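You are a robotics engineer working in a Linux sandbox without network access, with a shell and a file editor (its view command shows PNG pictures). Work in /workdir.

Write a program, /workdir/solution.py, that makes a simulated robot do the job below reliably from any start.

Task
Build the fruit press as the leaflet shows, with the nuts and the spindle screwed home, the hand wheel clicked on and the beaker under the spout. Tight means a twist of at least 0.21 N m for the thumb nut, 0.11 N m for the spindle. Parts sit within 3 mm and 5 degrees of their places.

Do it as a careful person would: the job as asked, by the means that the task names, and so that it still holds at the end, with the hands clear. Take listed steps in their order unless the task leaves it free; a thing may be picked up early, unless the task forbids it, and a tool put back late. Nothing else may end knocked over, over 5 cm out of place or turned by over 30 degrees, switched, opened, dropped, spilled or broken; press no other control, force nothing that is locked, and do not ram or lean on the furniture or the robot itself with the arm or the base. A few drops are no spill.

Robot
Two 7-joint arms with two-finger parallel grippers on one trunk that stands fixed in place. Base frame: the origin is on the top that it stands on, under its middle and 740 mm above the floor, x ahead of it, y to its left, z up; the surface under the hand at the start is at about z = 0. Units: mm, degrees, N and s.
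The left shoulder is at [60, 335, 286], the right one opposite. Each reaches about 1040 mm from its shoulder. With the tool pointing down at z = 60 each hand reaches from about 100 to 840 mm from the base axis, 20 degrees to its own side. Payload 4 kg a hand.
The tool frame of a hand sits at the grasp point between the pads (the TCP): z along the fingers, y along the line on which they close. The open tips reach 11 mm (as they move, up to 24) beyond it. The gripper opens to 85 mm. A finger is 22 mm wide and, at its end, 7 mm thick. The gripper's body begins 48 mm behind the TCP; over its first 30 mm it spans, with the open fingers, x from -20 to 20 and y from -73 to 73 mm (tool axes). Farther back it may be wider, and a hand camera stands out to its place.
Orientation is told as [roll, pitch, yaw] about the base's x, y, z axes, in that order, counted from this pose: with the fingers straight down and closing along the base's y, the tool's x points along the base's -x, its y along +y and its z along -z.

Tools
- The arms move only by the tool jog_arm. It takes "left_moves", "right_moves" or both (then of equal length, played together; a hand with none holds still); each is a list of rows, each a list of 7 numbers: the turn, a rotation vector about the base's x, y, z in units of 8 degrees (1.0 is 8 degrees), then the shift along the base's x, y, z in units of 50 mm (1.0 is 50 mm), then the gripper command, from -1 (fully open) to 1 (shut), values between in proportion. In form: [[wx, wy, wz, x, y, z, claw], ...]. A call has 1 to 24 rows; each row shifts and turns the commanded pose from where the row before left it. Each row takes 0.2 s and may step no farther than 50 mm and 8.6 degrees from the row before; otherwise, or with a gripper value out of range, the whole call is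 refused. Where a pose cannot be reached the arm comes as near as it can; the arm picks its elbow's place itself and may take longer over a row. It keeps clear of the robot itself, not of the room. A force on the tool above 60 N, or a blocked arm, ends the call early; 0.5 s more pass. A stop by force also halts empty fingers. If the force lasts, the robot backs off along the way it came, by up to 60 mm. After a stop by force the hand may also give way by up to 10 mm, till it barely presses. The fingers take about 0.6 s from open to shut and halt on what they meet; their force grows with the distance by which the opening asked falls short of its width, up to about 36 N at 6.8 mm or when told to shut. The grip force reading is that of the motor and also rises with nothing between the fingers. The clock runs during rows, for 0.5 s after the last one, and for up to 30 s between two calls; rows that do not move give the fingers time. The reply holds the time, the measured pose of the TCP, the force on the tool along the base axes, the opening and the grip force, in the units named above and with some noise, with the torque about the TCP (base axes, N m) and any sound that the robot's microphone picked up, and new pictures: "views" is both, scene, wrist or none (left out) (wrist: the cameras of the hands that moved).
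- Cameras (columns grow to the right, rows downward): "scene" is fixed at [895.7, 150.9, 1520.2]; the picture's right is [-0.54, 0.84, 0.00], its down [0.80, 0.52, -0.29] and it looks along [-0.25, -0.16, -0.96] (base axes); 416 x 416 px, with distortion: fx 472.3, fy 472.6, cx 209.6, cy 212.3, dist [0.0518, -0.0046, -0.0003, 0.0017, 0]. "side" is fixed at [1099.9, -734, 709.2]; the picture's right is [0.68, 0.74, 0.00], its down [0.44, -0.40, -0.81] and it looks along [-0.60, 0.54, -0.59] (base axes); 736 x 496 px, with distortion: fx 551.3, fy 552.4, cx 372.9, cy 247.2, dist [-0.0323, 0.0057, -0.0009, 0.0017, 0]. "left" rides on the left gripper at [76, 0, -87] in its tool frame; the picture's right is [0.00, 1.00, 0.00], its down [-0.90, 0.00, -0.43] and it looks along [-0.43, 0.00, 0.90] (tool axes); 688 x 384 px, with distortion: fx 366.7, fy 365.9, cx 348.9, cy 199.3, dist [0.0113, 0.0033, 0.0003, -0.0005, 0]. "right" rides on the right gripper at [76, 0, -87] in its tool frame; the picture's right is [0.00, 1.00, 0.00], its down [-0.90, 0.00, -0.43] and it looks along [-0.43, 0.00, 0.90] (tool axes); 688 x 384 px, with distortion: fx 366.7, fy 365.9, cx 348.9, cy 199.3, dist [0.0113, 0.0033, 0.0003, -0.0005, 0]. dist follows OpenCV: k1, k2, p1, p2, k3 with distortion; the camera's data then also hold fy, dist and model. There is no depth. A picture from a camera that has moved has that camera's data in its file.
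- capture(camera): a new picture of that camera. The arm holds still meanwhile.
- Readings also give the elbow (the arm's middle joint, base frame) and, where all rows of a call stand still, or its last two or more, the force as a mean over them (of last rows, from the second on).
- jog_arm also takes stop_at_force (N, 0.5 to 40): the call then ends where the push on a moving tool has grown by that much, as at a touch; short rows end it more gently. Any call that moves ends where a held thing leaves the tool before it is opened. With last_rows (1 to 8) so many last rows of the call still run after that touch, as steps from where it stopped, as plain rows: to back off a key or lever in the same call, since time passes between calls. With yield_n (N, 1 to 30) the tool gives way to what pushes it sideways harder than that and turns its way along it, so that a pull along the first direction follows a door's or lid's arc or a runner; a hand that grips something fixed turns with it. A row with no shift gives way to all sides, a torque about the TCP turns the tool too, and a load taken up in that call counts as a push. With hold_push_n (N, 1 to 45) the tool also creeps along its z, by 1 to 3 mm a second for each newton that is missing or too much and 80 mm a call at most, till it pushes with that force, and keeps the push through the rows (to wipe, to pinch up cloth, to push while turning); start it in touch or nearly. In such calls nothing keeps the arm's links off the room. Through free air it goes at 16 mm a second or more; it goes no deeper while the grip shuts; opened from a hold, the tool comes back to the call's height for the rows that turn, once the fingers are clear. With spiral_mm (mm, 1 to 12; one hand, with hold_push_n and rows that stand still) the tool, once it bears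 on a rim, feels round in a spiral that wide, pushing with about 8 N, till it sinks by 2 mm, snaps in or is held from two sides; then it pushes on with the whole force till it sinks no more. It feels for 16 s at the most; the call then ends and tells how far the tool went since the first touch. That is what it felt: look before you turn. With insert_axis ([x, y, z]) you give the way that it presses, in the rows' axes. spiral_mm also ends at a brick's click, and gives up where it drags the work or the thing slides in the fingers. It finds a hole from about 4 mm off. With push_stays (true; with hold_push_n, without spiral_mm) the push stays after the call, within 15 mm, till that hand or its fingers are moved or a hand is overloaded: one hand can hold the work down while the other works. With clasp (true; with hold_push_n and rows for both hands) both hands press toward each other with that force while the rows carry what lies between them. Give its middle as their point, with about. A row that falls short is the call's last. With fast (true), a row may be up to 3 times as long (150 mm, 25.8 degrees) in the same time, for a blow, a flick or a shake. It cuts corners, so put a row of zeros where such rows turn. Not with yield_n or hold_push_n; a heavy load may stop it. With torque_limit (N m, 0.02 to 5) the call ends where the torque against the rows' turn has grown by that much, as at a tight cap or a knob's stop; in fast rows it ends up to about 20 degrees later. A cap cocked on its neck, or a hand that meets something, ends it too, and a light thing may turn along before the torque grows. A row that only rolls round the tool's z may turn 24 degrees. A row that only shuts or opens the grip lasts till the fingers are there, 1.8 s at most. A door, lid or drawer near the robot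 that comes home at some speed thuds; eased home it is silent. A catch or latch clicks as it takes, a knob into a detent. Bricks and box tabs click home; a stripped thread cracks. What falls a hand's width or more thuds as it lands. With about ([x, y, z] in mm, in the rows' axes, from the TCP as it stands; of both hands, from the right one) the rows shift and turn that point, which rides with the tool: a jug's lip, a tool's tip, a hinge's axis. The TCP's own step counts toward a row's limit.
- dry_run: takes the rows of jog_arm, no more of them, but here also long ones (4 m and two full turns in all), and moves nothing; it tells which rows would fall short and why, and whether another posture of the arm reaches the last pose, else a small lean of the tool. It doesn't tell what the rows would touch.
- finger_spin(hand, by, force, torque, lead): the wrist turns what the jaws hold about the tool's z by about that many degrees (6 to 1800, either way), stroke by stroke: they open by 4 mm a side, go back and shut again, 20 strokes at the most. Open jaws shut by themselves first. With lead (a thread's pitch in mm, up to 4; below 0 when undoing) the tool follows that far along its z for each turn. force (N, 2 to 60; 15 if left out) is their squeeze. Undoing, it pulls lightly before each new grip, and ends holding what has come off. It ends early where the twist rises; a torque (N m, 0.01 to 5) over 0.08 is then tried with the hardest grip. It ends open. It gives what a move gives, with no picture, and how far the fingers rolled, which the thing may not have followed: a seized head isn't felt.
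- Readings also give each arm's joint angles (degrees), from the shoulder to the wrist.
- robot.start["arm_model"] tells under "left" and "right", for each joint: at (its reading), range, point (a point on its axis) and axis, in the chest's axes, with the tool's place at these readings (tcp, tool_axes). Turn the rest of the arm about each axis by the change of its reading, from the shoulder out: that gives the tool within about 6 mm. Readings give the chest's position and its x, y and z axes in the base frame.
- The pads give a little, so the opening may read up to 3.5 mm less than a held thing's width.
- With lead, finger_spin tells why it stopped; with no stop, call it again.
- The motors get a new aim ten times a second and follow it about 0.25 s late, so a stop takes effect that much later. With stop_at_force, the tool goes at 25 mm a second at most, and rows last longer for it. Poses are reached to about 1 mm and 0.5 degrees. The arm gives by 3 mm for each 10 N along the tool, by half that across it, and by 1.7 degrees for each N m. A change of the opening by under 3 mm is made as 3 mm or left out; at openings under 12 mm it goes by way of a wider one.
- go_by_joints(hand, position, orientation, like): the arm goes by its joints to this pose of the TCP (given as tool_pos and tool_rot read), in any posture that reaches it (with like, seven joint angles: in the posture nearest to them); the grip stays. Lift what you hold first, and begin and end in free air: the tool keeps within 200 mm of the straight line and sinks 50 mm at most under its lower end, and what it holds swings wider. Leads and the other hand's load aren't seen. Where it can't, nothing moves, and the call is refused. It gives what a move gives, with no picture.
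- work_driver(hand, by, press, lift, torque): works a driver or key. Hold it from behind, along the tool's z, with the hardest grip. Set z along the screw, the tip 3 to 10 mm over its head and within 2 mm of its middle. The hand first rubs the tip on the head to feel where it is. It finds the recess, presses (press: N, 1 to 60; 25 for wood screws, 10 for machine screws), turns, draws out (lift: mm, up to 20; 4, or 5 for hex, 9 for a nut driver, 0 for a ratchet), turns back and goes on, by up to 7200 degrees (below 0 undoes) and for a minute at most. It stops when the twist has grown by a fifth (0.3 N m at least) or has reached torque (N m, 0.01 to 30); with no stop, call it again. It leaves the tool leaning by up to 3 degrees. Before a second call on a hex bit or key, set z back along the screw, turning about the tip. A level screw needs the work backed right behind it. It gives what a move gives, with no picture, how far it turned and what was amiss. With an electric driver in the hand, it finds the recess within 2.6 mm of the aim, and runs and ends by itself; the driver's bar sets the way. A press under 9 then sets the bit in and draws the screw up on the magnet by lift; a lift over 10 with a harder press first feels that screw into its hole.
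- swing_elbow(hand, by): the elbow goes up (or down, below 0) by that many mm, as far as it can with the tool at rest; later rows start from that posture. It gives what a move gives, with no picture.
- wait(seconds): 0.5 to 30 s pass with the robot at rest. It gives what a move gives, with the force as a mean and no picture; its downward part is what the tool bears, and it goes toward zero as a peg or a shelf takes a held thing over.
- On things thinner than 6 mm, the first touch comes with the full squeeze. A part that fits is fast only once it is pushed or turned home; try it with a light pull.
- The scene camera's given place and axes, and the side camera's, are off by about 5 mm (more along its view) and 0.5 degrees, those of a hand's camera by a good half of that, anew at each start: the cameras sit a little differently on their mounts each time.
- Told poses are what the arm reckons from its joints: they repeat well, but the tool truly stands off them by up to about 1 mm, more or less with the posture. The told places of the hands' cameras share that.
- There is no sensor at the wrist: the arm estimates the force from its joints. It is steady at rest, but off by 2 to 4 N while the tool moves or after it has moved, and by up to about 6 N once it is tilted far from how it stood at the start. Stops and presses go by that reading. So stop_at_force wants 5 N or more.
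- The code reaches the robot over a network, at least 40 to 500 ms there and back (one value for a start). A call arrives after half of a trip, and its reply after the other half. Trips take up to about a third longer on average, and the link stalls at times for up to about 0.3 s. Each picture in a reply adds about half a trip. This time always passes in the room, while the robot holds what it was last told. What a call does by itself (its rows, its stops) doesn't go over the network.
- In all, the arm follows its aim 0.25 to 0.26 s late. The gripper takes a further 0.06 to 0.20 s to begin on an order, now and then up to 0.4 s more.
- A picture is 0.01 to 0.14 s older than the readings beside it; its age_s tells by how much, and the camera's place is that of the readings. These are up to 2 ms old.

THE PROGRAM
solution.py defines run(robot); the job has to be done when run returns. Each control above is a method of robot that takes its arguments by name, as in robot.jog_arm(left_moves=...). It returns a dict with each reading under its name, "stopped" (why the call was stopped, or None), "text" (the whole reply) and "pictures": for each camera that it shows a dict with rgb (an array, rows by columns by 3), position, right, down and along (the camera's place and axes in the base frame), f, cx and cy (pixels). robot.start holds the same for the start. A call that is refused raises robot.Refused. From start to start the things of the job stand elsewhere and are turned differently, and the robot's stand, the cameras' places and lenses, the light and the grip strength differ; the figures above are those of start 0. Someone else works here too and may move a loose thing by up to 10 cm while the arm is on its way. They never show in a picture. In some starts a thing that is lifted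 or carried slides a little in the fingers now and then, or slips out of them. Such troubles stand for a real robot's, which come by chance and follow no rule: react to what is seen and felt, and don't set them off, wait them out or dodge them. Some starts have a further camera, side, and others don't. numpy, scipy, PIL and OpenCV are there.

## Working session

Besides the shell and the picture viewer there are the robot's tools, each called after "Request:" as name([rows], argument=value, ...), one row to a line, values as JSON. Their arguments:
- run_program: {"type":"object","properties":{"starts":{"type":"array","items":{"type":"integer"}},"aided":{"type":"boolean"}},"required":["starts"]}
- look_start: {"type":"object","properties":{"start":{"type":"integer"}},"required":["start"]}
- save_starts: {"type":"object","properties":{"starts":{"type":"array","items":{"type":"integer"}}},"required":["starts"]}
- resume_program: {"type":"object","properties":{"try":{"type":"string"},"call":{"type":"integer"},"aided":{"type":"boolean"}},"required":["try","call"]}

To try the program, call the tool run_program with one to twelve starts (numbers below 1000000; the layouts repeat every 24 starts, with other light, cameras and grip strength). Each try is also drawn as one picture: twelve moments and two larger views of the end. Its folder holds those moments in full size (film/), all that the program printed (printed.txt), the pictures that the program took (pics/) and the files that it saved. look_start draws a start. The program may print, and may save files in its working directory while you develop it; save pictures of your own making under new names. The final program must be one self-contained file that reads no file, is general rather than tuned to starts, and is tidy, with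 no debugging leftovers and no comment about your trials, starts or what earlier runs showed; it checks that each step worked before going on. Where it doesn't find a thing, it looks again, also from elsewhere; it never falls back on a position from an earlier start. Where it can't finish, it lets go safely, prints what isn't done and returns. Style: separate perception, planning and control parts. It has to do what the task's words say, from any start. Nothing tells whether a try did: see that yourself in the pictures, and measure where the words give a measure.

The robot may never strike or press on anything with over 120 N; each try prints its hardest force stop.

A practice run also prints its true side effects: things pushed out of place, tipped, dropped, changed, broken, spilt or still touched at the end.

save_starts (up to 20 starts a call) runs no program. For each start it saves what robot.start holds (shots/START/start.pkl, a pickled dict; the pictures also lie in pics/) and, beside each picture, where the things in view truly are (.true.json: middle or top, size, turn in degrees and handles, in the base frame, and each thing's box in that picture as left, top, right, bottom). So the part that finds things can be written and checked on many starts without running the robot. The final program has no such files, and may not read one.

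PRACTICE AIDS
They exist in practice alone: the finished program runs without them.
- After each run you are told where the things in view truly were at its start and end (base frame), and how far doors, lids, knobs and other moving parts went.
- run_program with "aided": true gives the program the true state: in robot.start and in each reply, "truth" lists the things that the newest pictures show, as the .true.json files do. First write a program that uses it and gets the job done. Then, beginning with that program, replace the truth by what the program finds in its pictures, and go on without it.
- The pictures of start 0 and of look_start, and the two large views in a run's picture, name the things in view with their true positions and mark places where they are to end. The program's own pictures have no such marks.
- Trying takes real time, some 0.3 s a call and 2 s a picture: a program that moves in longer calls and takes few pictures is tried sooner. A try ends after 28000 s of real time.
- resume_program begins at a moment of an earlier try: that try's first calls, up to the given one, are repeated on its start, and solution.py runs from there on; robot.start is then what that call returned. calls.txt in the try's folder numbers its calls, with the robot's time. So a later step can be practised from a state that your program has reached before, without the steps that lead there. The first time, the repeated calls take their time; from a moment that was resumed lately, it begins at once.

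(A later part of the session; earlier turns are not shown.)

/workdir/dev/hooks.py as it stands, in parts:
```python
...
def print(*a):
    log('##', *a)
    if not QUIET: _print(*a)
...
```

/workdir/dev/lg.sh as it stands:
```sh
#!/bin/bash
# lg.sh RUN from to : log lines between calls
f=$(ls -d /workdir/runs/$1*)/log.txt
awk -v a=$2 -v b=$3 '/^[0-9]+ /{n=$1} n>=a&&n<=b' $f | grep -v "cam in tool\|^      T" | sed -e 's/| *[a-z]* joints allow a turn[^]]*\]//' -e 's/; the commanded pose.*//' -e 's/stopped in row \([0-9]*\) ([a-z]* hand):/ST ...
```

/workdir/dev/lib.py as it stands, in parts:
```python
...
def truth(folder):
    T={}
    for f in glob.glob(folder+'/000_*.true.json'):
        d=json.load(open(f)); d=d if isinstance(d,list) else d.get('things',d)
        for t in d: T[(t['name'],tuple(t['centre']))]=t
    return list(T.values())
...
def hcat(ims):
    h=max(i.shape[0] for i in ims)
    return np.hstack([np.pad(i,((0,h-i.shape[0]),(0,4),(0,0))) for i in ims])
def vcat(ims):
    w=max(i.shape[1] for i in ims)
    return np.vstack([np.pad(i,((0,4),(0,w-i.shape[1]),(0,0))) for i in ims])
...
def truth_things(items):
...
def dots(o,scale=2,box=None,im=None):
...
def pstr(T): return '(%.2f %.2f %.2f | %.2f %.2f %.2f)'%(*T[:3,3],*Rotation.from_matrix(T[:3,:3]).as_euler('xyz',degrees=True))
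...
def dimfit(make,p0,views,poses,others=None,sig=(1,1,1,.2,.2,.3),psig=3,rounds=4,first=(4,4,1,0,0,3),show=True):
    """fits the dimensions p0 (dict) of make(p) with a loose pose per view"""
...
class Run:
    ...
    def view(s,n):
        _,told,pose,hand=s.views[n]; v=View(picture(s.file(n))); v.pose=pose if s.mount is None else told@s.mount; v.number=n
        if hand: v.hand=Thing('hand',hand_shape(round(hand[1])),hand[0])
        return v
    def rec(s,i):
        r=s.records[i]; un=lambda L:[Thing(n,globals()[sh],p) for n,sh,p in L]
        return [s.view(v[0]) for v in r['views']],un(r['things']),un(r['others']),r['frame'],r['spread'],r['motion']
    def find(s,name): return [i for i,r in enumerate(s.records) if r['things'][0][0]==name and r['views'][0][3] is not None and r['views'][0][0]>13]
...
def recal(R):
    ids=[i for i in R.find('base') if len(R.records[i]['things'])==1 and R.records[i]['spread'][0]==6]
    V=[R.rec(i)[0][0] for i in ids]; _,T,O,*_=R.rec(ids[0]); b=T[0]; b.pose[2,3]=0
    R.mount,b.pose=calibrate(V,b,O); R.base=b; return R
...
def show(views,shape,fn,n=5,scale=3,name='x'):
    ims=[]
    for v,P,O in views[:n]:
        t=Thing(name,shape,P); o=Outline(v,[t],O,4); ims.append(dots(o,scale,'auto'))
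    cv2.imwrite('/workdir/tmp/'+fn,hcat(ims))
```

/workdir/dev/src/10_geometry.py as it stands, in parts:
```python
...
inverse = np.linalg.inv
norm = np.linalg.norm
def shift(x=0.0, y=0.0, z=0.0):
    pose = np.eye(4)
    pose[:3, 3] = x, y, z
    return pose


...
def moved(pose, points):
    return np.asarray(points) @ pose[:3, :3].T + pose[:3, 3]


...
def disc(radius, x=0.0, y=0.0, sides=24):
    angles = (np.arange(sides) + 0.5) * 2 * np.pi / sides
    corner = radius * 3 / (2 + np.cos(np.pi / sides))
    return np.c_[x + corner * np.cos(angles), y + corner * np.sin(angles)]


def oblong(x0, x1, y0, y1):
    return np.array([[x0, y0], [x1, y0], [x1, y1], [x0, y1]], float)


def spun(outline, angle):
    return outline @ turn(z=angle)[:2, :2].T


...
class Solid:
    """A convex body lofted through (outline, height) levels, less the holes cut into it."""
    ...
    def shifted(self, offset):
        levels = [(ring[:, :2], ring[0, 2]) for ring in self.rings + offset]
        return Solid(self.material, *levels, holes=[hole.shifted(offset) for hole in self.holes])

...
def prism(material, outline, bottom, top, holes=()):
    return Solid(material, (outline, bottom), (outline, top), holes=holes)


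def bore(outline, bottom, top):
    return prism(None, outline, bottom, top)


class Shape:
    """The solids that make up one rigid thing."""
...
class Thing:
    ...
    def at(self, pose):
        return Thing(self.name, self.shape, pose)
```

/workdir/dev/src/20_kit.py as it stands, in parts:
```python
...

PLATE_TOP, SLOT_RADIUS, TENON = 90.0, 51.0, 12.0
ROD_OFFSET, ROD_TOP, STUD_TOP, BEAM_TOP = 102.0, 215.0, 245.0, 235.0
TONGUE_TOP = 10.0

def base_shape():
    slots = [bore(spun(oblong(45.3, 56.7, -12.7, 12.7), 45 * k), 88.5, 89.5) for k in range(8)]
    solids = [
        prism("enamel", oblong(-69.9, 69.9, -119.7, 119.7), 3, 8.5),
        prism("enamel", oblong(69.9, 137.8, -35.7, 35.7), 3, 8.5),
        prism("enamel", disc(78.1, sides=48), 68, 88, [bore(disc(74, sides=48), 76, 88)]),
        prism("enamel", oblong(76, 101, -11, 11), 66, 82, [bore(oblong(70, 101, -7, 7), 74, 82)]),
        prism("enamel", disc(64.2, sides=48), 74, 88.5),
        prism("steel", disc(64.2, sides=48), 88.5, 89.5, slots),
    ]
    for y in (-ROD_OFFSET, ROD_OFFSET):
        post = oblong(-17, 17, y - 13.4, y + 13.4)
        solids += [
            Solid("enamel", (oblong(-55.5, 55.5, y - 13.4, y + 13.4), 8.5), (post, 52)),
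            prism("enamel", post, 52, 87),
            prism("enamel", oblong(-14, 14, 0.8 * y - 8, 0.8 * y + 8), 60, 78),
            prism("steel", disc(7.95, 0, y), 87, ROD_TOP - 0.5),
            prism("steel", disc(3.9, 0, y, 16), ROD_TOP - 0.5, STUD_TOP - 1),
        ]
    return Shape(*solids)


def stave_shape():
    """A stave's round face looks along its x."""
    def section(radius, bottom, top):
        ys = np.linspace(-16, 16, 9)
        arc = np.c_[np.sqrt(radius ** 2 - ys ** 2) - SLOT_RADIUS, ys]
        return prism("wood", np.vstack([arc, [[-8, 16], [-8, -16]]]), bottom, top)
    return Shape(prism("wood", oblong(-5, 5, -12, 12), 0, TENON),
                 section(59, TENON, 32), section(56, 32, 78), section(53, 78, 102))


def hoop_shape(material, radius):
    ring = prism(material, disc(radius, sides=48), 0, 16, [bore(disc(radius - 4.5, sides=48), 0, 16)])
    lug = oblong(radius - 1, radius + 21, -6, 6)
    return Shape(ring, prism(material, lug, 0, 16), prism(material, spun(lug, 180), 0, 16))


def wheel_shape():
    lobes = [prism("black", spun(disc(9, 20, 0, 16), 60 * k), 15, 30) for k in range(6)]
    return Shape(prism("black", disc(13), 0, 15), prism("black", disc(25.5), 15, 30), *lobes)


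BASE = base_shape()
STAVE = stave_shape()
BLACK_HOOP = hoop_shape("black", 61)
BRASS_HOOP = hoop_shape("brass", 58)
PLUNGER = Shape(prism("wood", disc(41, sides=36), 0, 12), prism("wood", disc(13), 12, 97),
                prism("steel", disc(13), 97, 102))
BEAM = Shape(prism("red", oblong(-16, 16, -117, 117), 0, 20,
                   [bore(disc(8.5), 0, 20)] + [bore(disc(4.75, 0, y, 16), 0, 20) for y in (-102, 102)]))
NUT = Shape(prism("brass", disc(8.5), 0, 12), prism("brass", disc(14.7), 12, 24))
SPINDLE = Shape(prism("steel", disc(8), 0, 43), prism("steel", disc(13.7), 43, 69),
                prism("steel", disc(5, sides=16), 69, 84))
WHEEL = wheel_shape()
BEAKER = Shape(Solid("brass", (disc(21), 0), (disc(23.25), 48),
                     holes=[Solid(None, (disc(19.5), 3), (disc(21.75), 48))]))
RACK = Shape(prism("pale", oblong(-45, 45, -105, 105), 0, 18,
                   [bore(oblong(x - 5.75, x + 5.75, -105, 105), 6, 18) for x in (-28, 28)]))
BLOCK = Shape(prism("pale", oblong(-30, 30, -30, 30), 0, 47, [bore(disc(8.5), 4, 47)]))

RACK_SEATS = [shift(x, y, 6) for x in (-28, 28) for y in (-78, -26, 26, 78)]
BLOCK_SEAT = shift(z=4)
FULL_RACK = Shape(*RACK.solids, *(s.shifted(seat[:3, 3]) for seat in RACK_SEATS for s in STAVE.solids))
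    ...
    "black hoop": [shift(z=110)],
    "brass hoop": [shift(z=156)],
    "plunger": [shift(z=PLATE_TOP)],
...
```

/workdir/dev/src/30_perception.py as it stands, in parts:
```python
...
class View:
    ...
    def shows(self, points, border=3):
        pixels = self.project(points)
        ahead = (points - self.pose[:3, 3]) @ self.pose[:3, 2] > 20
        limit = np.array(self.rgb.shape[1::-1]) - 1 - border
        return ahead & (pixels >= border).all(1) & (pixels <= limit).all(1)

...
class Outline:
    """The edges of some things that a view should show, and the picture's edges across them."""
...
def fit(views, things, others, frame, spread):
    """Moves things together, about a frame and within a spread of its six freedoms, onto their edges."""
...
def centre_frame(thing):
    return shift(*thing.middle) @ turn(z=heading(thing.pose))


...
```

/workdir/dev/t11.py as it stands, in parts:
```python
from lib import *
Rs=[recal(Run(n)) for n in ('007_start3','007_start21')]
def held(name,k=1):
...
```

View /workdir/tmp/a.png

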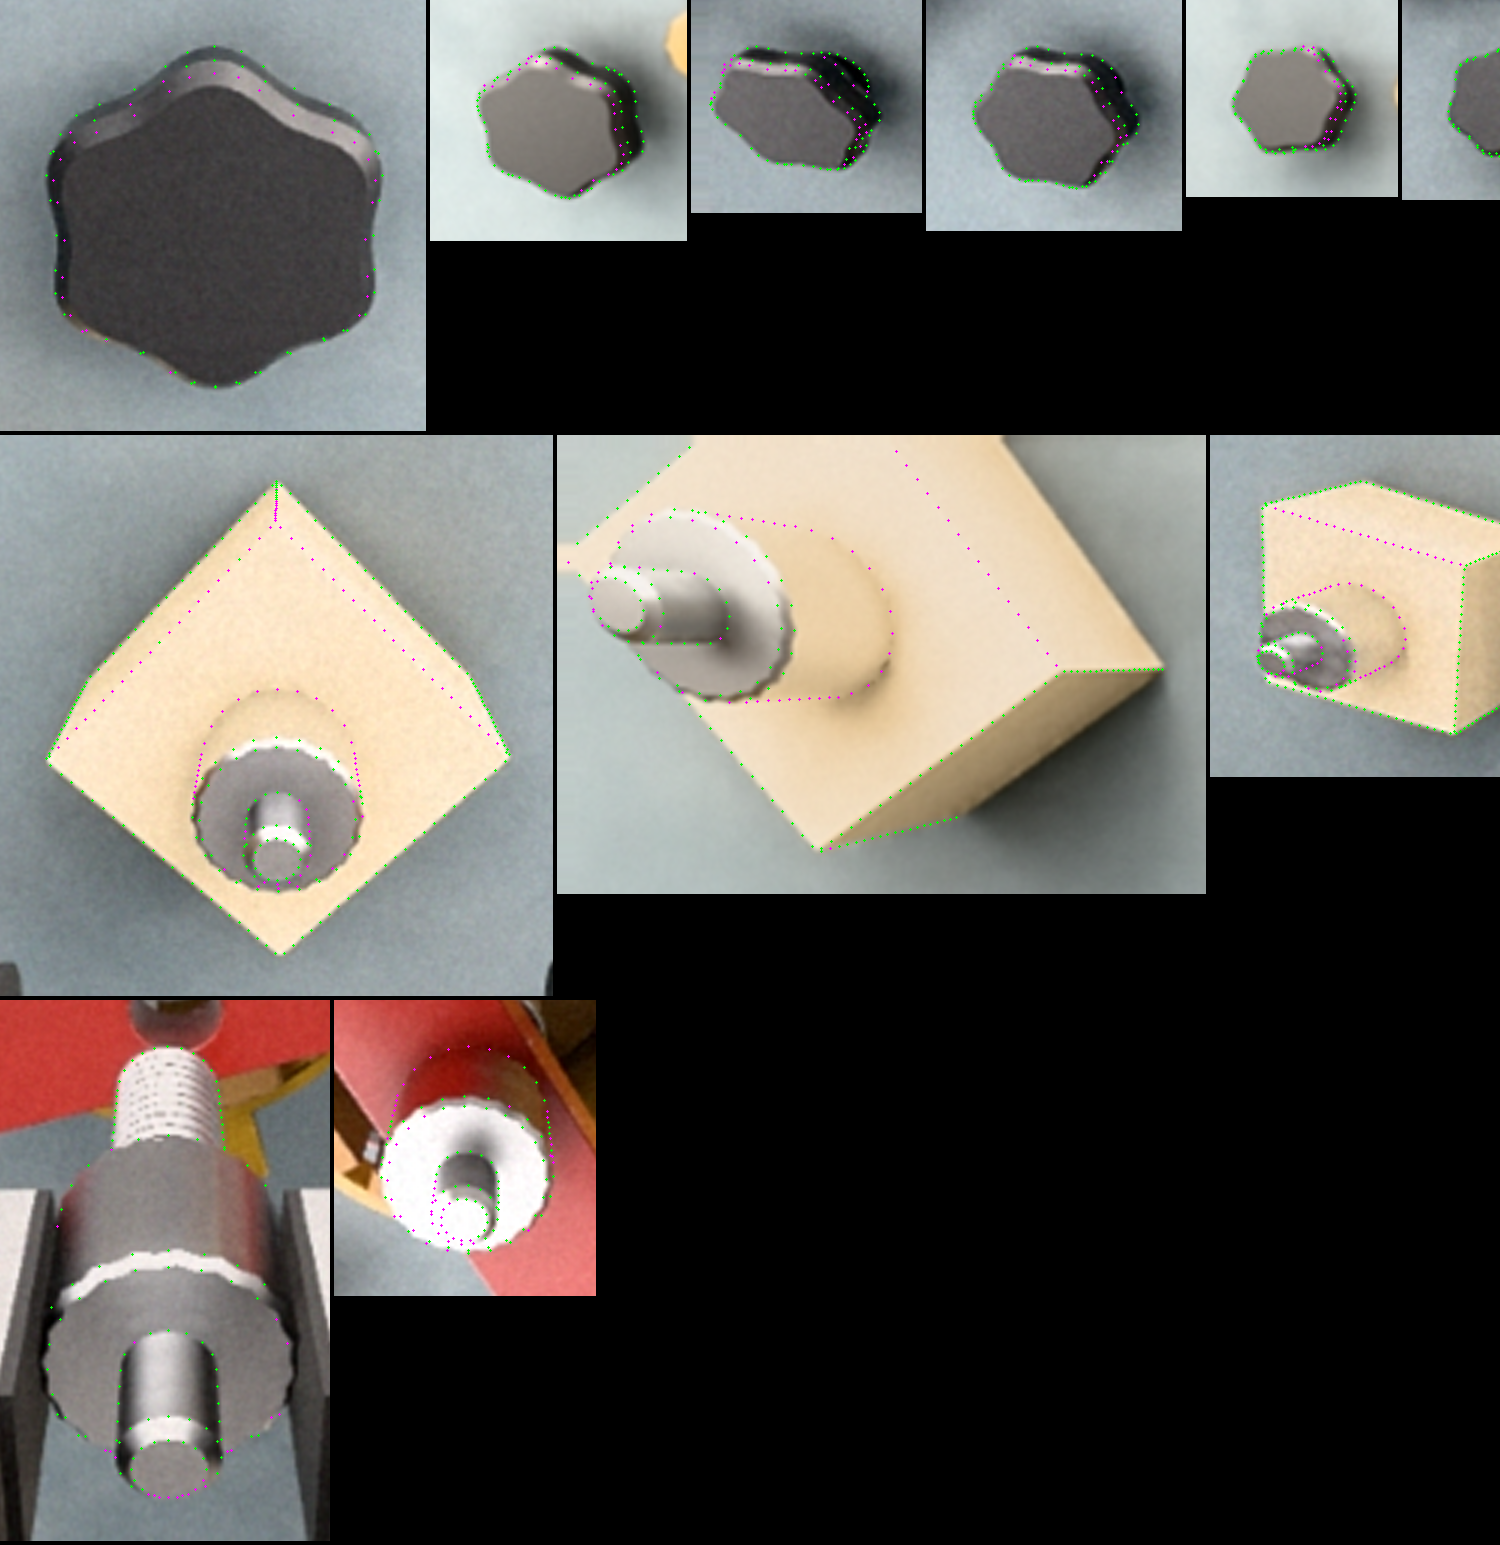

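```bash
cd /workdir/dev; cat > t13.py <<'EOF'
from lib import *
Rs=[recal(Run(n)) for n in ('007_start3','007_start21')]
def stave(p):
    def arc(r,w):
        ys=np.linspace(-w,w,5); return np.vstack([np.c_[np.sqrt(r*r-ys**2)-SLOT_RADIUS,ys],[[p.xi,w],[p.xi,-w]]])
    return [prism('wood',oblong(-p.tx,p.tx,-p.ty,p.ty),0,p.th),prism('wood',arc(p.r0,p.w),p.th,p.h1),prism('wood',arc(p.r1,p.w),p.h1,p.h2),prism('wood',arc(p.r2,p.w),p.h2,p.h)]
p0=dict(tx=5,ty=12,th=14,r0=59,r1=56,r2=53,w=16,xi=-8,h1=34,h2=78,h=102)
if 'rack' in sys.argv:
    def mk(p):
        S=[prism('pale',oblong(-p.W,p.W,-p.L,p.L),0,p.H,[bore(oblong(x-p.g,x+p.g,-p.L,p.L),6,p.H) for x in (-p.X,p.X)])]
        return Shape(*S,*(s.shifted(np.array([x,y*p.Y,6])) for x in (-p.X,p.X) for y in (-1.5,-.5,.5,1.5) for s in stave(p)))
    q=dict(p0,W=45,L=105,H=18,g=5.75,X=28,Y=52); tv=[]
    for R in Rs:
        P=[t for t in truth_things(truth(R.shots)) if t.name=='rack'][0].pose
        for n in sorted(R.views):
            if 13<n<=26:
                v=R.view(n); th=Thing('r',mk(type('P',(),q)),P)
                if v.shows(moved(P,th.shape.corners)).mean()>.4:
                    f=fit([v],[th],[R.base],centre_frame(th),(2,2,0,0,0,1)); print(n,round(f.support,2),pstr(f.motion@P)); tv.append((v,f.motion@P,[R.base]))
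    tv.sort(key=lambda t:norm(t[0].pose[:3,3]-t[1][:3,3]))
    V,P,O=zip(*tv); sh,P=dimfit(mk,q,V,P,O,sig=(1,1,.3,.05,.05,1),first=None,show=False,psig=1); show(list(zip(V,P,O)),sh,'rack.png',2,2)
else:
    tv=[]
    for R in Rs:
        for i in R.find('stave'):
            if R.records[i]['spread'][1]==0.3:
                V,T,O,fr,sp,mo=R.rec(i); tv.append((V[0],shift(z=1.6)@mo@T[0].pose,[o.at(shift(z=1.6)@o.pose) for o in O]))
    V,P,O=zip(*tv); sh,P=dimfit(lambda p:Shape(*stave(p)),p0,V,P,O,sig=(1,1,1,.5,.5,.5),first=(1,1,1,1,1,1),show=False,psig=.7); show(list(zip(V,P,O))[1:],sh,'stave.png',7,2)
    tv=[]
    for R in Rs:
        for n in ((249,259,272,297) if R is Rs[0] else (225,235)):
            tv.append((R.view(n),R.base.pose,[R.base]))
    def mk(p):
        out=[]
        for k in range(8):
            if k==5: continue
            for s in stave(p)[1:]: out.append(Solid('wood',*[(spun(r[:,:2]+[51,0],45*k),r[0,2]+76) for r in s.rings]))
        return Shape(*out)
    V,P,O=zip(*[t for t in tv if t[0].number not in (272,297)]); dimfit(mk,p0,V,P,O,sig=(.3,.3,.3,.05,.05,.1),first=None,psig=1)
EOF
python3 t13.py rack & python3 t13.py; wait; cd /workdir/tmp; python3 -c "
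import sys; sys.path.insert(0,'/workdir/dev')
from lib import *
cv2.imwrite('a.png',vcat([cv2.imread(f+'.png')[:,:1500] for f in ('rack','stave')]))"
```

```text
15 0.74 (703.74 -23.99 0.00 | 0.00 0.00 -5.02)
17 0.78 (704.19 -24.21 0.00 | 0.00 0.00 -5.04)
22 0.72 (704.30 -24.28 0.00 | 0.00 0.00 -4.94)
26 0.75 (703.39 -23.65 0.00 | 0.00 0.00 -5.04)
15 0.72 (673.51 -74.55 -0.00 | 0.00 0.00 -2.98)
26 0.68 (673.42 -73.92 -0.00 | 0.00 0.00 -3.00)
support 0.77 tx=5.24(0.40) ty=11.15(0.31) th=13.42(0.25) r0=58.73(0.08) r1=55.73(0.07) r2=52.69(0.08) w=15.78(0.04) xi=-8.25(0.06) h1=33.20(0.43) h2=77.18(0.28) h=100.85(0.22) W=45.04(0.06) L=104.96(0.11) H=19.08(0.23) g=5.98(0.07) X=27.96(0.03) Y=52.03(0.06)
support 0.76 tx=4.98(0.35) ty=11.62(0.24) th=13.41(0.48) r0=59.07(0.19) r1=56.01(0.19) r2=53.00(0.19) w=15.78(0.07) xi=-8.04(0.20) h1=34.44(0.44) h2=77.81(0.39) h=101.91(0.31)
support 0.60 tx=5.00(1.00) ty=12.00(1.00) th=13.57(0.41) r0=58.80(0.11) r1=55.84(0.10) r2=52.68(0.09) w=15.75(0.03) xi=-8.24(0.07) h1=33.44(0.58) h2=77.94(0.45) h=101.82(0.27)
   (556.64 241.12 0.15 | 0.01 0.00 1.13)
   (556.61 241.08 0.06 | 0.01 -0.01 1.12)
   (503.74 252.10 -0.20 | -0.01 -0.01 9.63)
   (503.72 252.18 -0.12 | 0.00 -0.01 9.55)
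```

View /workdir/tmp/a.png

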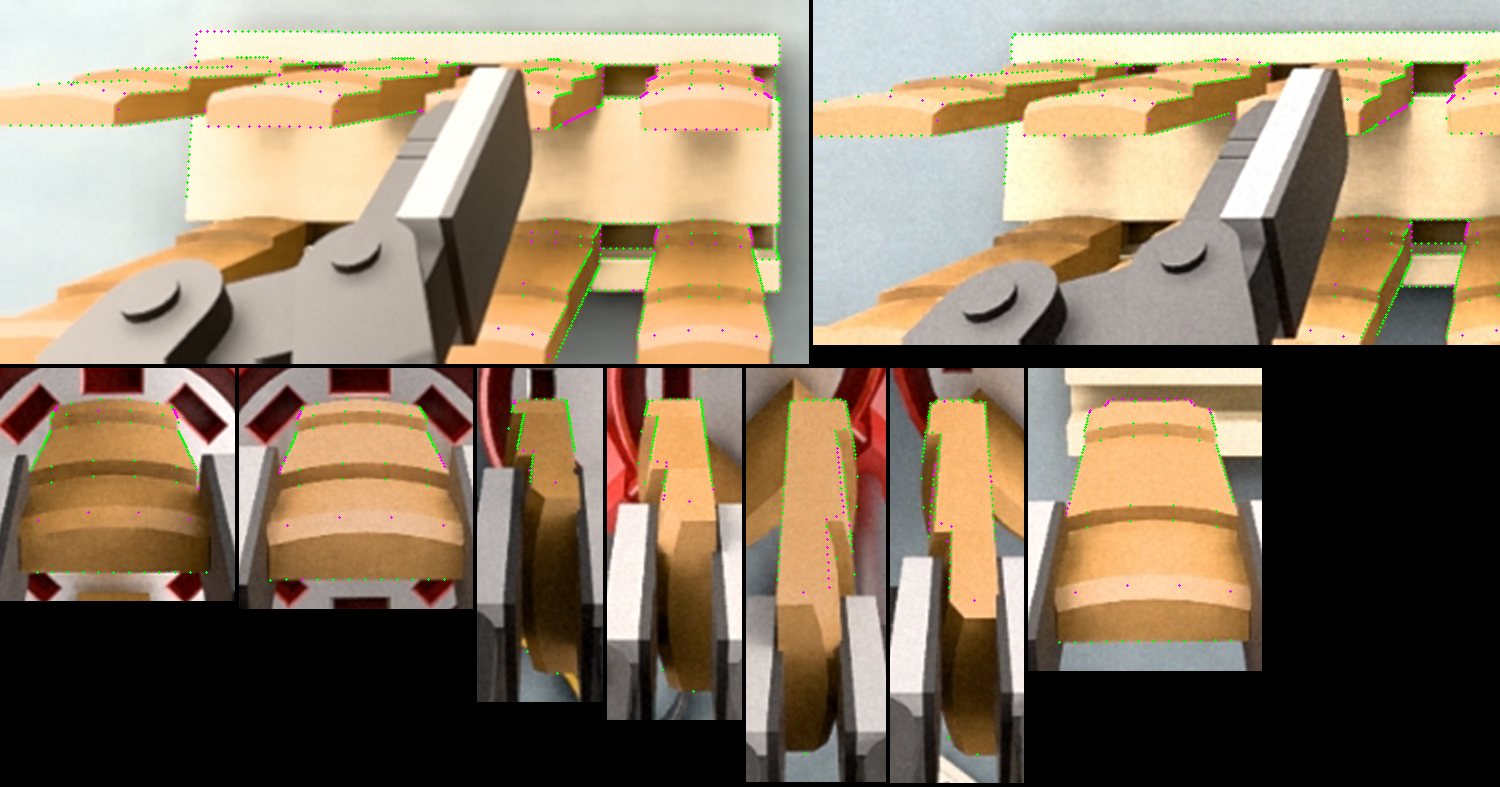

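```bash
cd /workdir/dev; python3 - <<'EOF'
p='src/20_kit.py'; s=open(p).read()
s=s.replace("PLATE_TOP, SLOT_RADIUS, TENON = 90.0, 51.0, 12.0","PLATE_TOP, SLOT_RADIUS, TENON = 90.0, 51.0, 14.0")
s=s.replace("102.0, 215.0, 245.0, 235.0\nTONGUE_TOP = 10.0","102.0, 215.0, 246.0, 235.0\nTONGUE_TOP = 12.0").replace("STUD_TOP - 1)","STUD_TOP - 2)")
a=s.index("def stave_shape"); b=s.index("RACK_SEATS =")
s=s[:a]+'''def stave_shape():
    """A stave's round face looks along its x."""
    def section(radius):
        ys = np.linspace(-15.8, 15.8, 7)
        return np.vstack([np.c_[np.sqrt(radius ** 2 - ys ** 2) - SLOT_RADIUS, ys], [[-8.1, 15.8], [-8.1, -15.8]]])
    return Shape(prism("wood", oblong(-5, 5, -11.8, 11.8), 0, TENON),
                 prism("wood", section(58.9), TENON, 34), prism("wood", section(55.9), 34, 78),
                 Solid("wood", (section(52.9), 78), (section(52.9), 99.8), (section(51), 101.8)))


def hoop_shape(material, inner, outer, height):
    ring = prism(material, disc(outer, sides=48), 0, height, [bore(disc(inner, sides=48), 0, height)])
    lug = oblong(outer - 1, outer + 20.4, -5.6, 5.6)
    return Shape(ring, *(prism(material, spun(lug, angle), 0.5, 14.7) for angle in (0, 180)))


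def knob(material, radius, bottom, top, bevel, x=0.0, y=0.0, sides=24):
    """A round body with a bevelled upper rim."""
    return Solid(material, *((disc(r, x, y, sides), z) for r, z in
                             ((radius, bottom), (radius, top - bevel), (radius - bevel, top))))


def wheel_shape():
    lobes = [knob("black", 10.9, 18.8, 29, 2.4, *spun(np.array([17.9, 0]), 60 * k), 18) for k in range(6)]
    return Shape(prism("black", disc(12), 0, 18.8), knob("black", 25.4, 18.8, 29, 2.4), *lobes)


BASE = base_shape()
STAVE = stave_shape()
BLACK_HOOP = hoop_shape("black", 56.9, 61.3, 15.2)
BRASS_HOOP = hoop_shape("brass", 54.1, 58.2, 15.9)
PLUNGER = Shape(prism("wood", disc(41.7, sides=36), 0, 11.3), prism("wood", disc(13), 11.3, 96),
                knob("steel", 13.4, 96, 102, 1))
BEAM = Shape(prism("red", oblong(-15.8, 15.8, -116.7, 116.7), 0.3, 19.7,
                   [bore(disc(8.3), 0.3, 19.7)] + [bore(disc(4.4, 0, y, 16), 0.3, 19.7) for y in (-102, 102)]))
NUT = Shape(prism("brass", disc(8.5), 0, 13.6), knob("brass", 14.55, 13.6, 24, 1.6))
SPINDLE = Shape(prism("steel", disc(8), 0, 43), knob("steel", 13.85, 43, 69.2, 1.2),
                knob("steel", 5, 69.2, 83.3, 1.5, sides=16))
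WHEEL = wheel_shape()
BEAKER = Shape(Solid("brass", (disc(20.5), 0), (disc(23.7), 47.3),
                     holes=[Solid(None, (disc(19), 3), (disc(21.9), 47.3))]))
RACK = Shape(prism("pale", oblong(-45, 45, -105, 105), 0, 19,
                   [bore(oblong(x - 6, x + 6, -105, 105), 6, 19) for x in (-28, 28)]))
BLOCK = Shape(prism("pale", oblong(-30, 30, -30, 30), 0, 47.3, [bore(disc(8.5), 4.3, 47.3)]))

'''+s[b:]
s=s.replace("BLOCK_SEAT = shift(z=4)","BLOCK_SEAT = shift(z=4.3)").replace('"brass hoop": [shift(z=156)]','"brass hoop": [shift(z=154)]')
open(p,'w').write(s)
EOF
cat > t14.py <<'EOF'
from lib import *
for n in ('007_start3','007_start21'):
    R=recal(Run(n))
    for i,r in enumerate(R.records):
        if r['spread'][1]==0.3:
            V,T,O,fr,sp,mo=R.rec(i); dz=shift(z=1.7 if n[-1]=='3' else 0); O=[o.at(dz@o.pose) for o in O]
            a=fit(V,T,O,fr,(1.5,.3,1.5,.3,2,.5)); b=fit(V,T,O,fr,(4,.5,4,.5,8,1))
            print(V[0].number,T[0].name,'%.2f %.2f %3.0f'%(a.support,b.support,a.extent),pstr(inverse(fr)@a.motion@fr),pstr(inverse(fr)@b.motion@fr))
EOF
python3 t14.py; ls -t /workdir/tmp | head -60 | tr '\n' ' '; ls /workdir/runs/00[345]*/pics | tr '\n' ' '
```

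```text
40 stave 0.79 0.79  65 (0.53 0.21 -0.30 | -0.05 0.00 -0.09) (0.86 0.34 -0.73 | -0.02 -0.07 -0.02)
68 stave 0.81 0.81  75 (-0.77 -0.07 0.92 | -0.01 0.02 0.13) (-1.14 -0.15 1.40 | -0.09 0.14 0.10)
90 stave 0.70 0.71  77 (-0.82 0.15 -2.06 | -0.01 0.17 -0.14) (-0.11 0.30 -2.94 | 0.08 -0.05 -0.11)
118 stave 0.74 0.73  41 (-3.38 0.11 -1.83 | 0.14 0.77 -0.12) (-4.75 0.08 -2.32 | 0.09 1.90 -0.13)
145 stave 0.75 0.76  55 (0.18 -0.00 -1.46 | 0.06 -0.75 -0.16) (0.99 0.08 -2.37 | 0.13 -1.06 -0.48)
170 stave 0.66 0.73  91 (3.53 -0.17 -0.54 | -0.38 -2.56 -0.25) (5.70 -0.18 -1.09 | -0.30 -4.23 0.01)
197 stave 0.73 0.75  78 (-2.54 0.30 -1.49 | 0.19 0.84 -0.29) (-3.49 0.44 -0.87 | 0.30 1.32 -0.66)
222 stave 0.64 0.64 100 (-0.39 0.07 -1.23 | 0.11 0.40 -0.06) (-0.26 0.12 -1.39 | 0.19 0.33 -0.09)
249 stave 0.69 0.80  91 (5.55 0.38 -0.22 | -0.11 -3.63 0.06) (7.53 0.46 -1.43 | 0.08 -4.88 0.18)
272 black hoop 0.73 0.73  98 (-0.86 0.05 -1.49 | -0.03 -0.07 0.19) (-0.74 0.03 -1.69 | -0.03 -0.22 0.20)
297 brass hoop 0.76 0.77 101 (0.91 0.03 -2.03 | -0.01 -0.35 0.11) (1.13 0.02 -2.45 | 0.01 -0.69 0.13)
318 plunger 0.54 0.55 111 (0.41 0.44 0.40 | -0.07 -1.37 -0.01) (0.47 0.51 0.37 | -0.03 -1.41 0.00)
345 beam 0.89 0.89 130 (-0.32 0.09 -1.41 | 0.02 -0.50 0.15) (-0.30 0.09 -1.43 | 0.01 -0.52 0.16)
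368 nut 0.73 0.74  57 (-0.41 0.57 -0.15 | 0.03 0.29 0.00) (-0.38 0.62 -0.19 | 0.07 0.31 0.00)
394 nut 0.69 0.68  57 (-0.24 0.53 -0.19 | -0.06 0.35 -0.00) (-0.20 0.63 -0.23 | -0.08 0.30 0.00)
422 spindle 0.72 0.73 115 (-0.35 0.26 -0.53 | -0.16 -1.37 0.00) (-0.31 0.27 -0.59 | -0.17 -1.40 0.01)
453 wheel 0.66 0.65  90 (0.65 0.61 -0.18 | 0.03 -0.22 -0.11) (0.64 0.64 -0.17 | 0.06 -0.23 -0.14)
478 beaker 0.79 0.80  79 (-0.34 0.28 -0.79 | 0.16 0.38 -0.15) (-0.34 0.32 -0.80 | 0.24 0.38 -0.28)
40 stave 0.69 0.73  52 (-1.10 -0.15 0.56 | -0.05 -1.65 0.27) (-2.39 -0.25 2.24 | 0.13 -1.34 0.69)
69 stave 0.73 0.74  76 (-0.44 -0.12 -0.94 | -0.29 0.18 0.05) (-0.49 -0.24 -0.88 | -0.52 0.23 0.07)
91 stave 0.63 0.64  75 (0.13 -0.26 -0.54 | 0.27 0.23 0.22) (0.34 -0.32 -0.84 | 0.32 0.19 0.16)
119 stave 0.77 0.77  45 (-0.62 0.13 0.64 | -0.07 -0.10 -0.24) (-0.96 0.18 0.99 | -0.04 0.03 -0.39)
146 stave 0.65 0.67  57 (-0.02 -0.51 0.11 | 0.19 0.58 -0.14) (1.44 -0.69 -1.24 | -0.05 -0.08 -0.59)
172 stave 0.56 0.62  99 (1.14 0.35 -0.18 | -0.20 -0.31 0.15) (3.72 0.41 -2.50 | 0.04 -1.87 0.60)
197 stave 0.69 0.69  63 (-0.41 0.36 -0.12 | -0.03 0.85 -0.02) (-0.59 0.40 0.02 | 0.01 0.97 -0.11)
225 stave 0.72 0.70  71 (1.65 -0.17 0.57 | 0.26 -0.62 0.15) (1.92 -0.24 0.25 | 0.28 -0.76 0.34)
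a.png rack.png stave.png wheel.png brass.png spindle.png block.png black.png nut.png beam.png plunger.png beaker.png b.png f2.txt f1.txt m1.png o.png z.png m2.png sides.png scenes2.png scenes1.png scenes0.png /workdir/runs/003_start21/pics: 000_left.json 000_left.png 000_right.json 000_right.png 000_scene.json 000_scene.png 000_side.json 000_side.png 005_right.json 005_right.png 008_right.json 008_right.png 010_right.json 010_right.png 012_right.json 012_right.png 015_right.json 015_right.png 017_right.json 017_right.png 019_right.json 019_right.png 022_right.json 022_right.png 024_right.json 024_right.png 029_right.json 029_right.png 032_right.json 032_right.png 034_right.json 034_right.png 037_right.json 037_right.png 042_left.json 042_left.png 044_left.json 044_left.png 048_left.json 048_left.png 050_left.json 050_left.png 052_left.json 052_left.png 055_left.json 055_left.png 057_left.json 057_left.png 059_left.json 059_left.png  /workdir/runs/004_start21/pics: 000_left.json 000_left.png 000_right.json 000_right.png 000_scene.json 000_scene.png 000_side.json 000_side.png 002_right.json 002_right.png 006_right.json 006_right.png 008_right.json 008_right.png 010_right.json 010_right.png 013_right.json 013_right.png 015_right.json 015_right.png 019_left.json 019_left.png 021_left.json 021_left.png 024_left.json 024_left.png 026_left.json 026_left.png 028_left.json 028_left.png 031_left.json 031_left.png 033_left.json 033_left.png 035_left.json 035_left.png 038_left.json 038_left.png 040_left.json 040_left.png 042_left.json 042_left.png 045_left.json 045_left.png 051_right.json 051_right.png 053_left.json 053_left.png 056_left.json 056_left.png 058_left.json 058_left.png 065_left.json 065_left.png 070_left.json 070_left.png 075_left.json 075_left.png 079_left.json 079_left.png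 084_left.json 084_left.png 089_left.json 089_left.png 093_left.json 093_left.png 100_left.json 100_left.png 105_left.json 105_left.png  /workdir/runs/005_start21/pics: 000_left.json 000_left.png 000_right.json 000_right.png 000_scene.json 000_scene.png 000_side.json 000_side.png 009_right.json 009_right.png 012_right.json 012_right.png 024_left.json 024_left.png 027_left.json 027_left.png 029_left.json 029_left.png 031_left.json 031_left.png 038_right.json 038_right.png 040_right.json 040_right.png 053_left.json 053_left.png 055_left.json 055_left.png 058_left.json 058_left.png 060_left.json 060_left.png 067_right.json 067_right.png 069_right.json 069_right.png 082_left.json 082_left.png 084_left.json 084_left.png 086_left.json 086_left.png 089_left.json 089_left.png 095_right.json 095_right.png 097_right.json 097_right.png 110_left.json 110_left.png 112_left.json 112_left.png 114_left.json 114_left.png 117_left.json 117_left.png 122_right.json 122_right.png 125_right.json 125_right.png 
```

```bash
cd /workdir/dev; cat > t15.py <<'EOF'
from lib import *
R=recal(Run('007_start3')); ims=[]
for i,r in enumerate(R.records):
    if r['spread'][1]==0.3 and r['views'][0][0] in (118,170,249):
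        V,T,O,fr,sp,mo=R.rec(i); dz=shift(z=1.7); O=[o.at(dz@o.pose) for o in O]
        for spread in ((.01,.3,1.5,.01,.01,.01),(4,.5,4,.5,8,1)):
            b=fit(V,T,O,fr,spread); o=Outline(V[0],[T[0].at(b.motion@T[0].pose)],O,4)
            ims.append(dots(o,3)[200:1152,900:1170])
cv2.imwrite('/workdir/tmp/a.png',hcat(ims))
EOF
python3 t15.py
```

```text
(no output)
```

View /workdir/tmp/a.png

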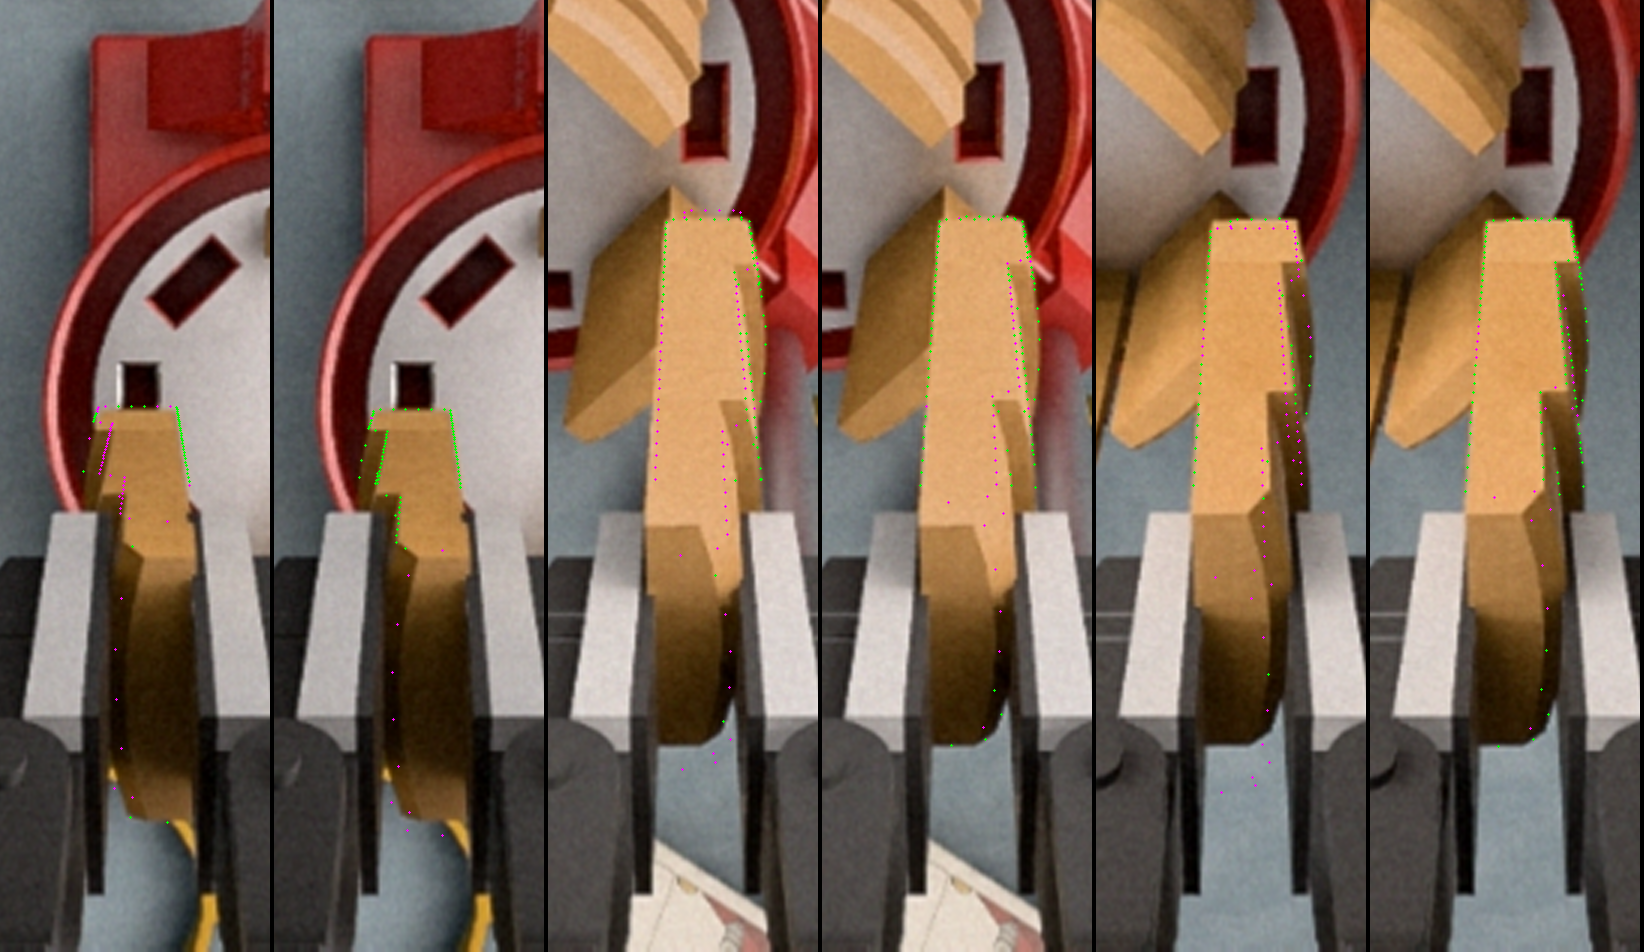

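```bash
cd /workdir/dev; ./lg.sh 007_start3 157 180 | grep -v "jog1  p"; ./lg.sh 007_start3 222 259 | grep -v "jog1  p"; python3 - <<'EOF'
from lib import *
R=Run('007_start3')
for i,r in enumerate(R.records):
    if r['things'][0][0]=='stave' and r['views'][0][0] in (118,170,249,159,160,237,238,239,240): print(r['views'][0][0],pstr(r['things'][0][2]),pstr(r['motion']@r['things'][0][2]), pstr(inverse(r['views'][0][3][0])@r['things'][0][2]))
EOF
```

```text
157 t308 l jog1 {views: wrist} p[675.6,6.0,176.8] r[-0.3,-5.9,-94.9] F[3.7,-0.5,1.6] w39.7 j7=-107 
   fit#79 v157 rackx4 sup 0.70 ext 624 d[ 0.1 -0.4 -0.2] [0. 0. 0.] -> [704.  -24.1  -1. ] -5.0
   fit#80 v157 stavex1 sup 0.72 ext 114 d[-0.1 -0.1 -0. ] [ 0.1  0.1 -0. ] -> [678.2   4.2   5. ] -5.0
158 t310 l jog4  p[675.2,5.1,138.7] r[0.0,-6.1,-95.0] F[2.5,-0.5,1.1] w19.5 j7=-105 
161 t314 l jog7 {stop_at_force: 9} p[674.8,6.1,110.6] r[-0.4,-5.9,-94.9] F[3.1,-2.4,1.2] w19.5 j7=-105 
## grip stave 9.9
166 t319 l jog4  p[674.9,5.8,143.6] r[0.2,-6.1,-95.0] F[2.0,-1.9,-0.4] w9.9 j7=-105 
167 t322 l jog6  p[675.1,6.0,320.1] r[9.0,-9.8,-95.6] F[1.6,-1.0,0.8] w9.9 j7=-108 
168 t324 l jog9  p[591.3,209.4,320.9] r[0.5,-6.5,-133.5] F[2.6,-0.8,0.6] w9.9 j7=-54 
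169 t326 l jog4  p[591.6,209.4,294.4] r[0.2,-6.1,-133.9] F[1.6,-1.6,1.5] w9.9 j7=-53 
170 t326 l jog1 {views: wrist} p[591.7,209.5,294.7] r[0.2,-6.1,-133.9] F[1.5,-1.6,1.4] w9.9 j7=-53 
   fit#81 v170 stavex1 sup 0.72 ext 105 d[ 4.3 -0.2 -0.4] [-0.3 -3.3 -0.4] -> [592.8 205.5 187.6] -43.5
   fit#82 v170 basex6 sup 0.67 ext 998 d[0.  0.  0.3] [0. 0. 0.] -> [556.7 241.4  -1.6] 1.2
171 t329 l jog4  p[588.5,205.3,290.8] r[0.1,-2.6,-134.3] F[1.9,-0.8,1.5] w9.9 j7=-54 
172 t331 l jog7  p[588.1,205.9,198.3] r[0.1,-3.2,-134.3] F[2.0,-0.2,2.1] w9.9 j7=-53 
176 t336 l jog10 {stop_at_force: 7} p[587.9,205.2,182.5] r[0.1,-2.7,-134.4] F[2.6,0.7,3.6] w9.9 j7=-53 
## placed stave False -1.0
178 t338 l jog3  p[587.4,205.0,211.9] r[0.1,-2.7,-134.4] F[1.1,0.6,0.5] w19.5 j7=-53 
179 t340 l jog4  p[587.8,205.7,247.6] r[0.1,-2.7,-134.4] F[3.1,1.2,1.1] w19.5 j7=-54 
180 t341 l jog1 {views: wrist} p[587.9,205.5,247.2] r[0.1,-2.7,-134.4] F[3.1,1.2,1.3] w19.5 j7=-54 
   fit#83 v180 stavex1 sup 0.77 ext 91 d[-0.3  1.4 -0.1] [-1.1  0.1 -0.2] -> [593.5 206.7  76.4] -44.0
==== step 6 stave at call 180
## PLAN stave left 0.63 10 0.0
222 t403 l jog1 {views: wrist} p[678.1,57.6,140.1] r[-0.1,9.8,174.9] F[4.0,-0.4,0.6] w31.6 j7=-22 
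   fit#91 v222 stavex1 sup 0.66 ext 137 d[-0.4  0.1  0.7] [ 0.1 -0.2 -0.1] -> [683.1  57.5  35.8] -5.0
   fit#92 v222 rackx1 sup 0.80 ext 717 d[-0.1  0.1  0. ] [0.  0.  0.1] -> [704.1 -23.7  -0.9] -5.1
228 t410 l jog10 {stop_at_force: 7} p[677.9,57.5,108.8] r[0.5,10.1,175.0] F[-0.6,-1.2,4.6] w31.6 j7=-22 
## placed stave False -0.3
230 t413 l jog3  p[678.2,57.4,137.5] r[0.5,10.1,175.0] F[2.0,0.9,0.5] w39.1 j7=-22 
231 t414 l jog4  p[678.0,57.4,174.2] r[0.5,10.1,175.0] F[3.4,0.4,-0.6] w39.7 j7=-22 
232 t415 l jog1 {views: wrist} p[678.2,57.7,173.5] r[0.5,10.1,175.0] F[3.3,0.4,-0.7] w39.1 j7=-22 
   fit#93 v232 stavex1 sup 0.72 ext 107 d[ 0.9 -0.3 -1.6] [ 0.3  0.3 -0.3] -> [683.3  56.7   3.3] -5.2
## PLAN stave left 0.93 10 0.4
233 t419 l jog15  p[680.4,57.3,175.1] r[-0.3,-5.9,-95.1] F[2.7,-1.4,1.4] w39.7 j7=-101 
234 t420 l jog1 {views: wrist} p[680.2,57.2,174.9] r[-0.3,-5.9,-95.2] F[2.7,-1.3,1.5] w39.1 j7=-101 
   fit#94 v234 rackx2 sup 0.72 ext 458 d[ 0.4 -0.3  0.7] [ 0.   0.  -0.1] -> [704.5 -24.   -0.2] -5.1
   fit#95 v234 stavex1 sup 0.72 ext 124 d[ 0.1 -0.6  0. ] [-0.1 -0.2  0.3] -> [684.   55.6   4. ] -5.0
235 t422 l jog4  p[681.6,56.8,137.9] r[-0.5,-5.9,-94.7] F[2.5,0.4,2.2] w20.5 j7=-101 
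239 t426 l jog7 {stop_at_force: 9} p[681.9,57.1,110.8] r[-0.2,-6.1,-94.8] F[2.6,-1.6,1.8] w20.5 j7=-100 
## grip stave 9.9
244 t432 l jog4  p[681.6,57.3,142.1] r[-0.1,-6.0,-95.3] F[2.0,-0.4,0.9] w9.9 j7=-100 
245 t434 l jog8  p[681.5,57.8,368.8] r[11.4,-9.7,-96.2] F[1.7,0.3,0.4] w9.9 j7=-104 
246 t439 l jog20  p[526.7,203.2,368.6] r[-0.2,-5.9,138.3] F[3.7,0.4,0.0] w9.9 j7=23 
248 t441 l jog4  p[524.1,205.6,293.8] r[-0.1,-6.1,135.7] F[1.4,0.7,2.1] w9.9 j7=24 
249 t442 l jog1 {views: wrist} p[524.1,205.7,293.8] r[-0.1,-6.1,135.7] F[1.4,1.1,1.7] w9.9 j7=24 
   fit#96 v249 stavex1 sup 0.65 ext 108 d[ 4.7  0.4 -1.8] [ 0.  -2.7 -0.2] -> [521.5 203.8 189.2] -133.8
   fit#97 v249 basex8 sup 0.60 ext 1068 d[-0.2  0.1 -0.6] [ 0.   0.  -0.1] -> [556.4 241.6  -2.8] 1.1
251 t446 l jog7  p[520.2,210.8,194.7] r[-0.2,-3.3,135.7] F[2.0,-0.5,0.9] w9.9 j7=24 
255 t452 l jog10 {stop_at_force: 7} p[519.9,210.0,181.3] r[-0.1,-3.2,135.7] F[2.4,-1.1,5.1] w9.9 j7=24 
## placed stave False 1.6
257 t454 l jog3  p[519.2,210.5,208.4] r[0.0,-3.5,135.6] F[2.0,0.8,-0.9] w19.5 j7=24 
258 t456 l jog4  p[519.7,210.5,246.6] r[0.0,-3.5,135.7] F[3.6,0.3,0.1] w19.5 j7=25 
259 t457 l jog1 {views: wrist} p[519.5,210.3,246.2] r[0.0,-3.6,135.7] F[3.7,0.2,0.3] w19.5 j7=25 
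   fit#98 v259 stavex1 sup 0.78 ext 88 d[ 0.1  1.1 -0.8] [-1.1 -0.   0.1] -> [521.  204.6  74.4] -133.8
==== step 8 black hoop at call 259
## PLAN black hoop left 0.89 12 0.4
118 (505.83 241.33 188.88 | -0.12 -0.02 -178.35) (505.94 238.69 188.02 | -0.04 -0.12 -178.13) (-28.85 -3.00 102.05 | -161.72 -0.27 -90.04)
170 (593.37 206.37 187.49 | 0.06 0.13 -43.90) (592.83 205.48 187.60 | -3.26 -0.11 -43.53) (10.30 3.00 106.73 | -173.84 -0.33 89.99)
249 (521.37 204.43 187.76 | 0.07 0.12 -133.97) (521.52 203.83 189.17 | -2.61 0.16 -133.79) (10.20 3.00 105.55 | -173.83 0.01 89.66)
```

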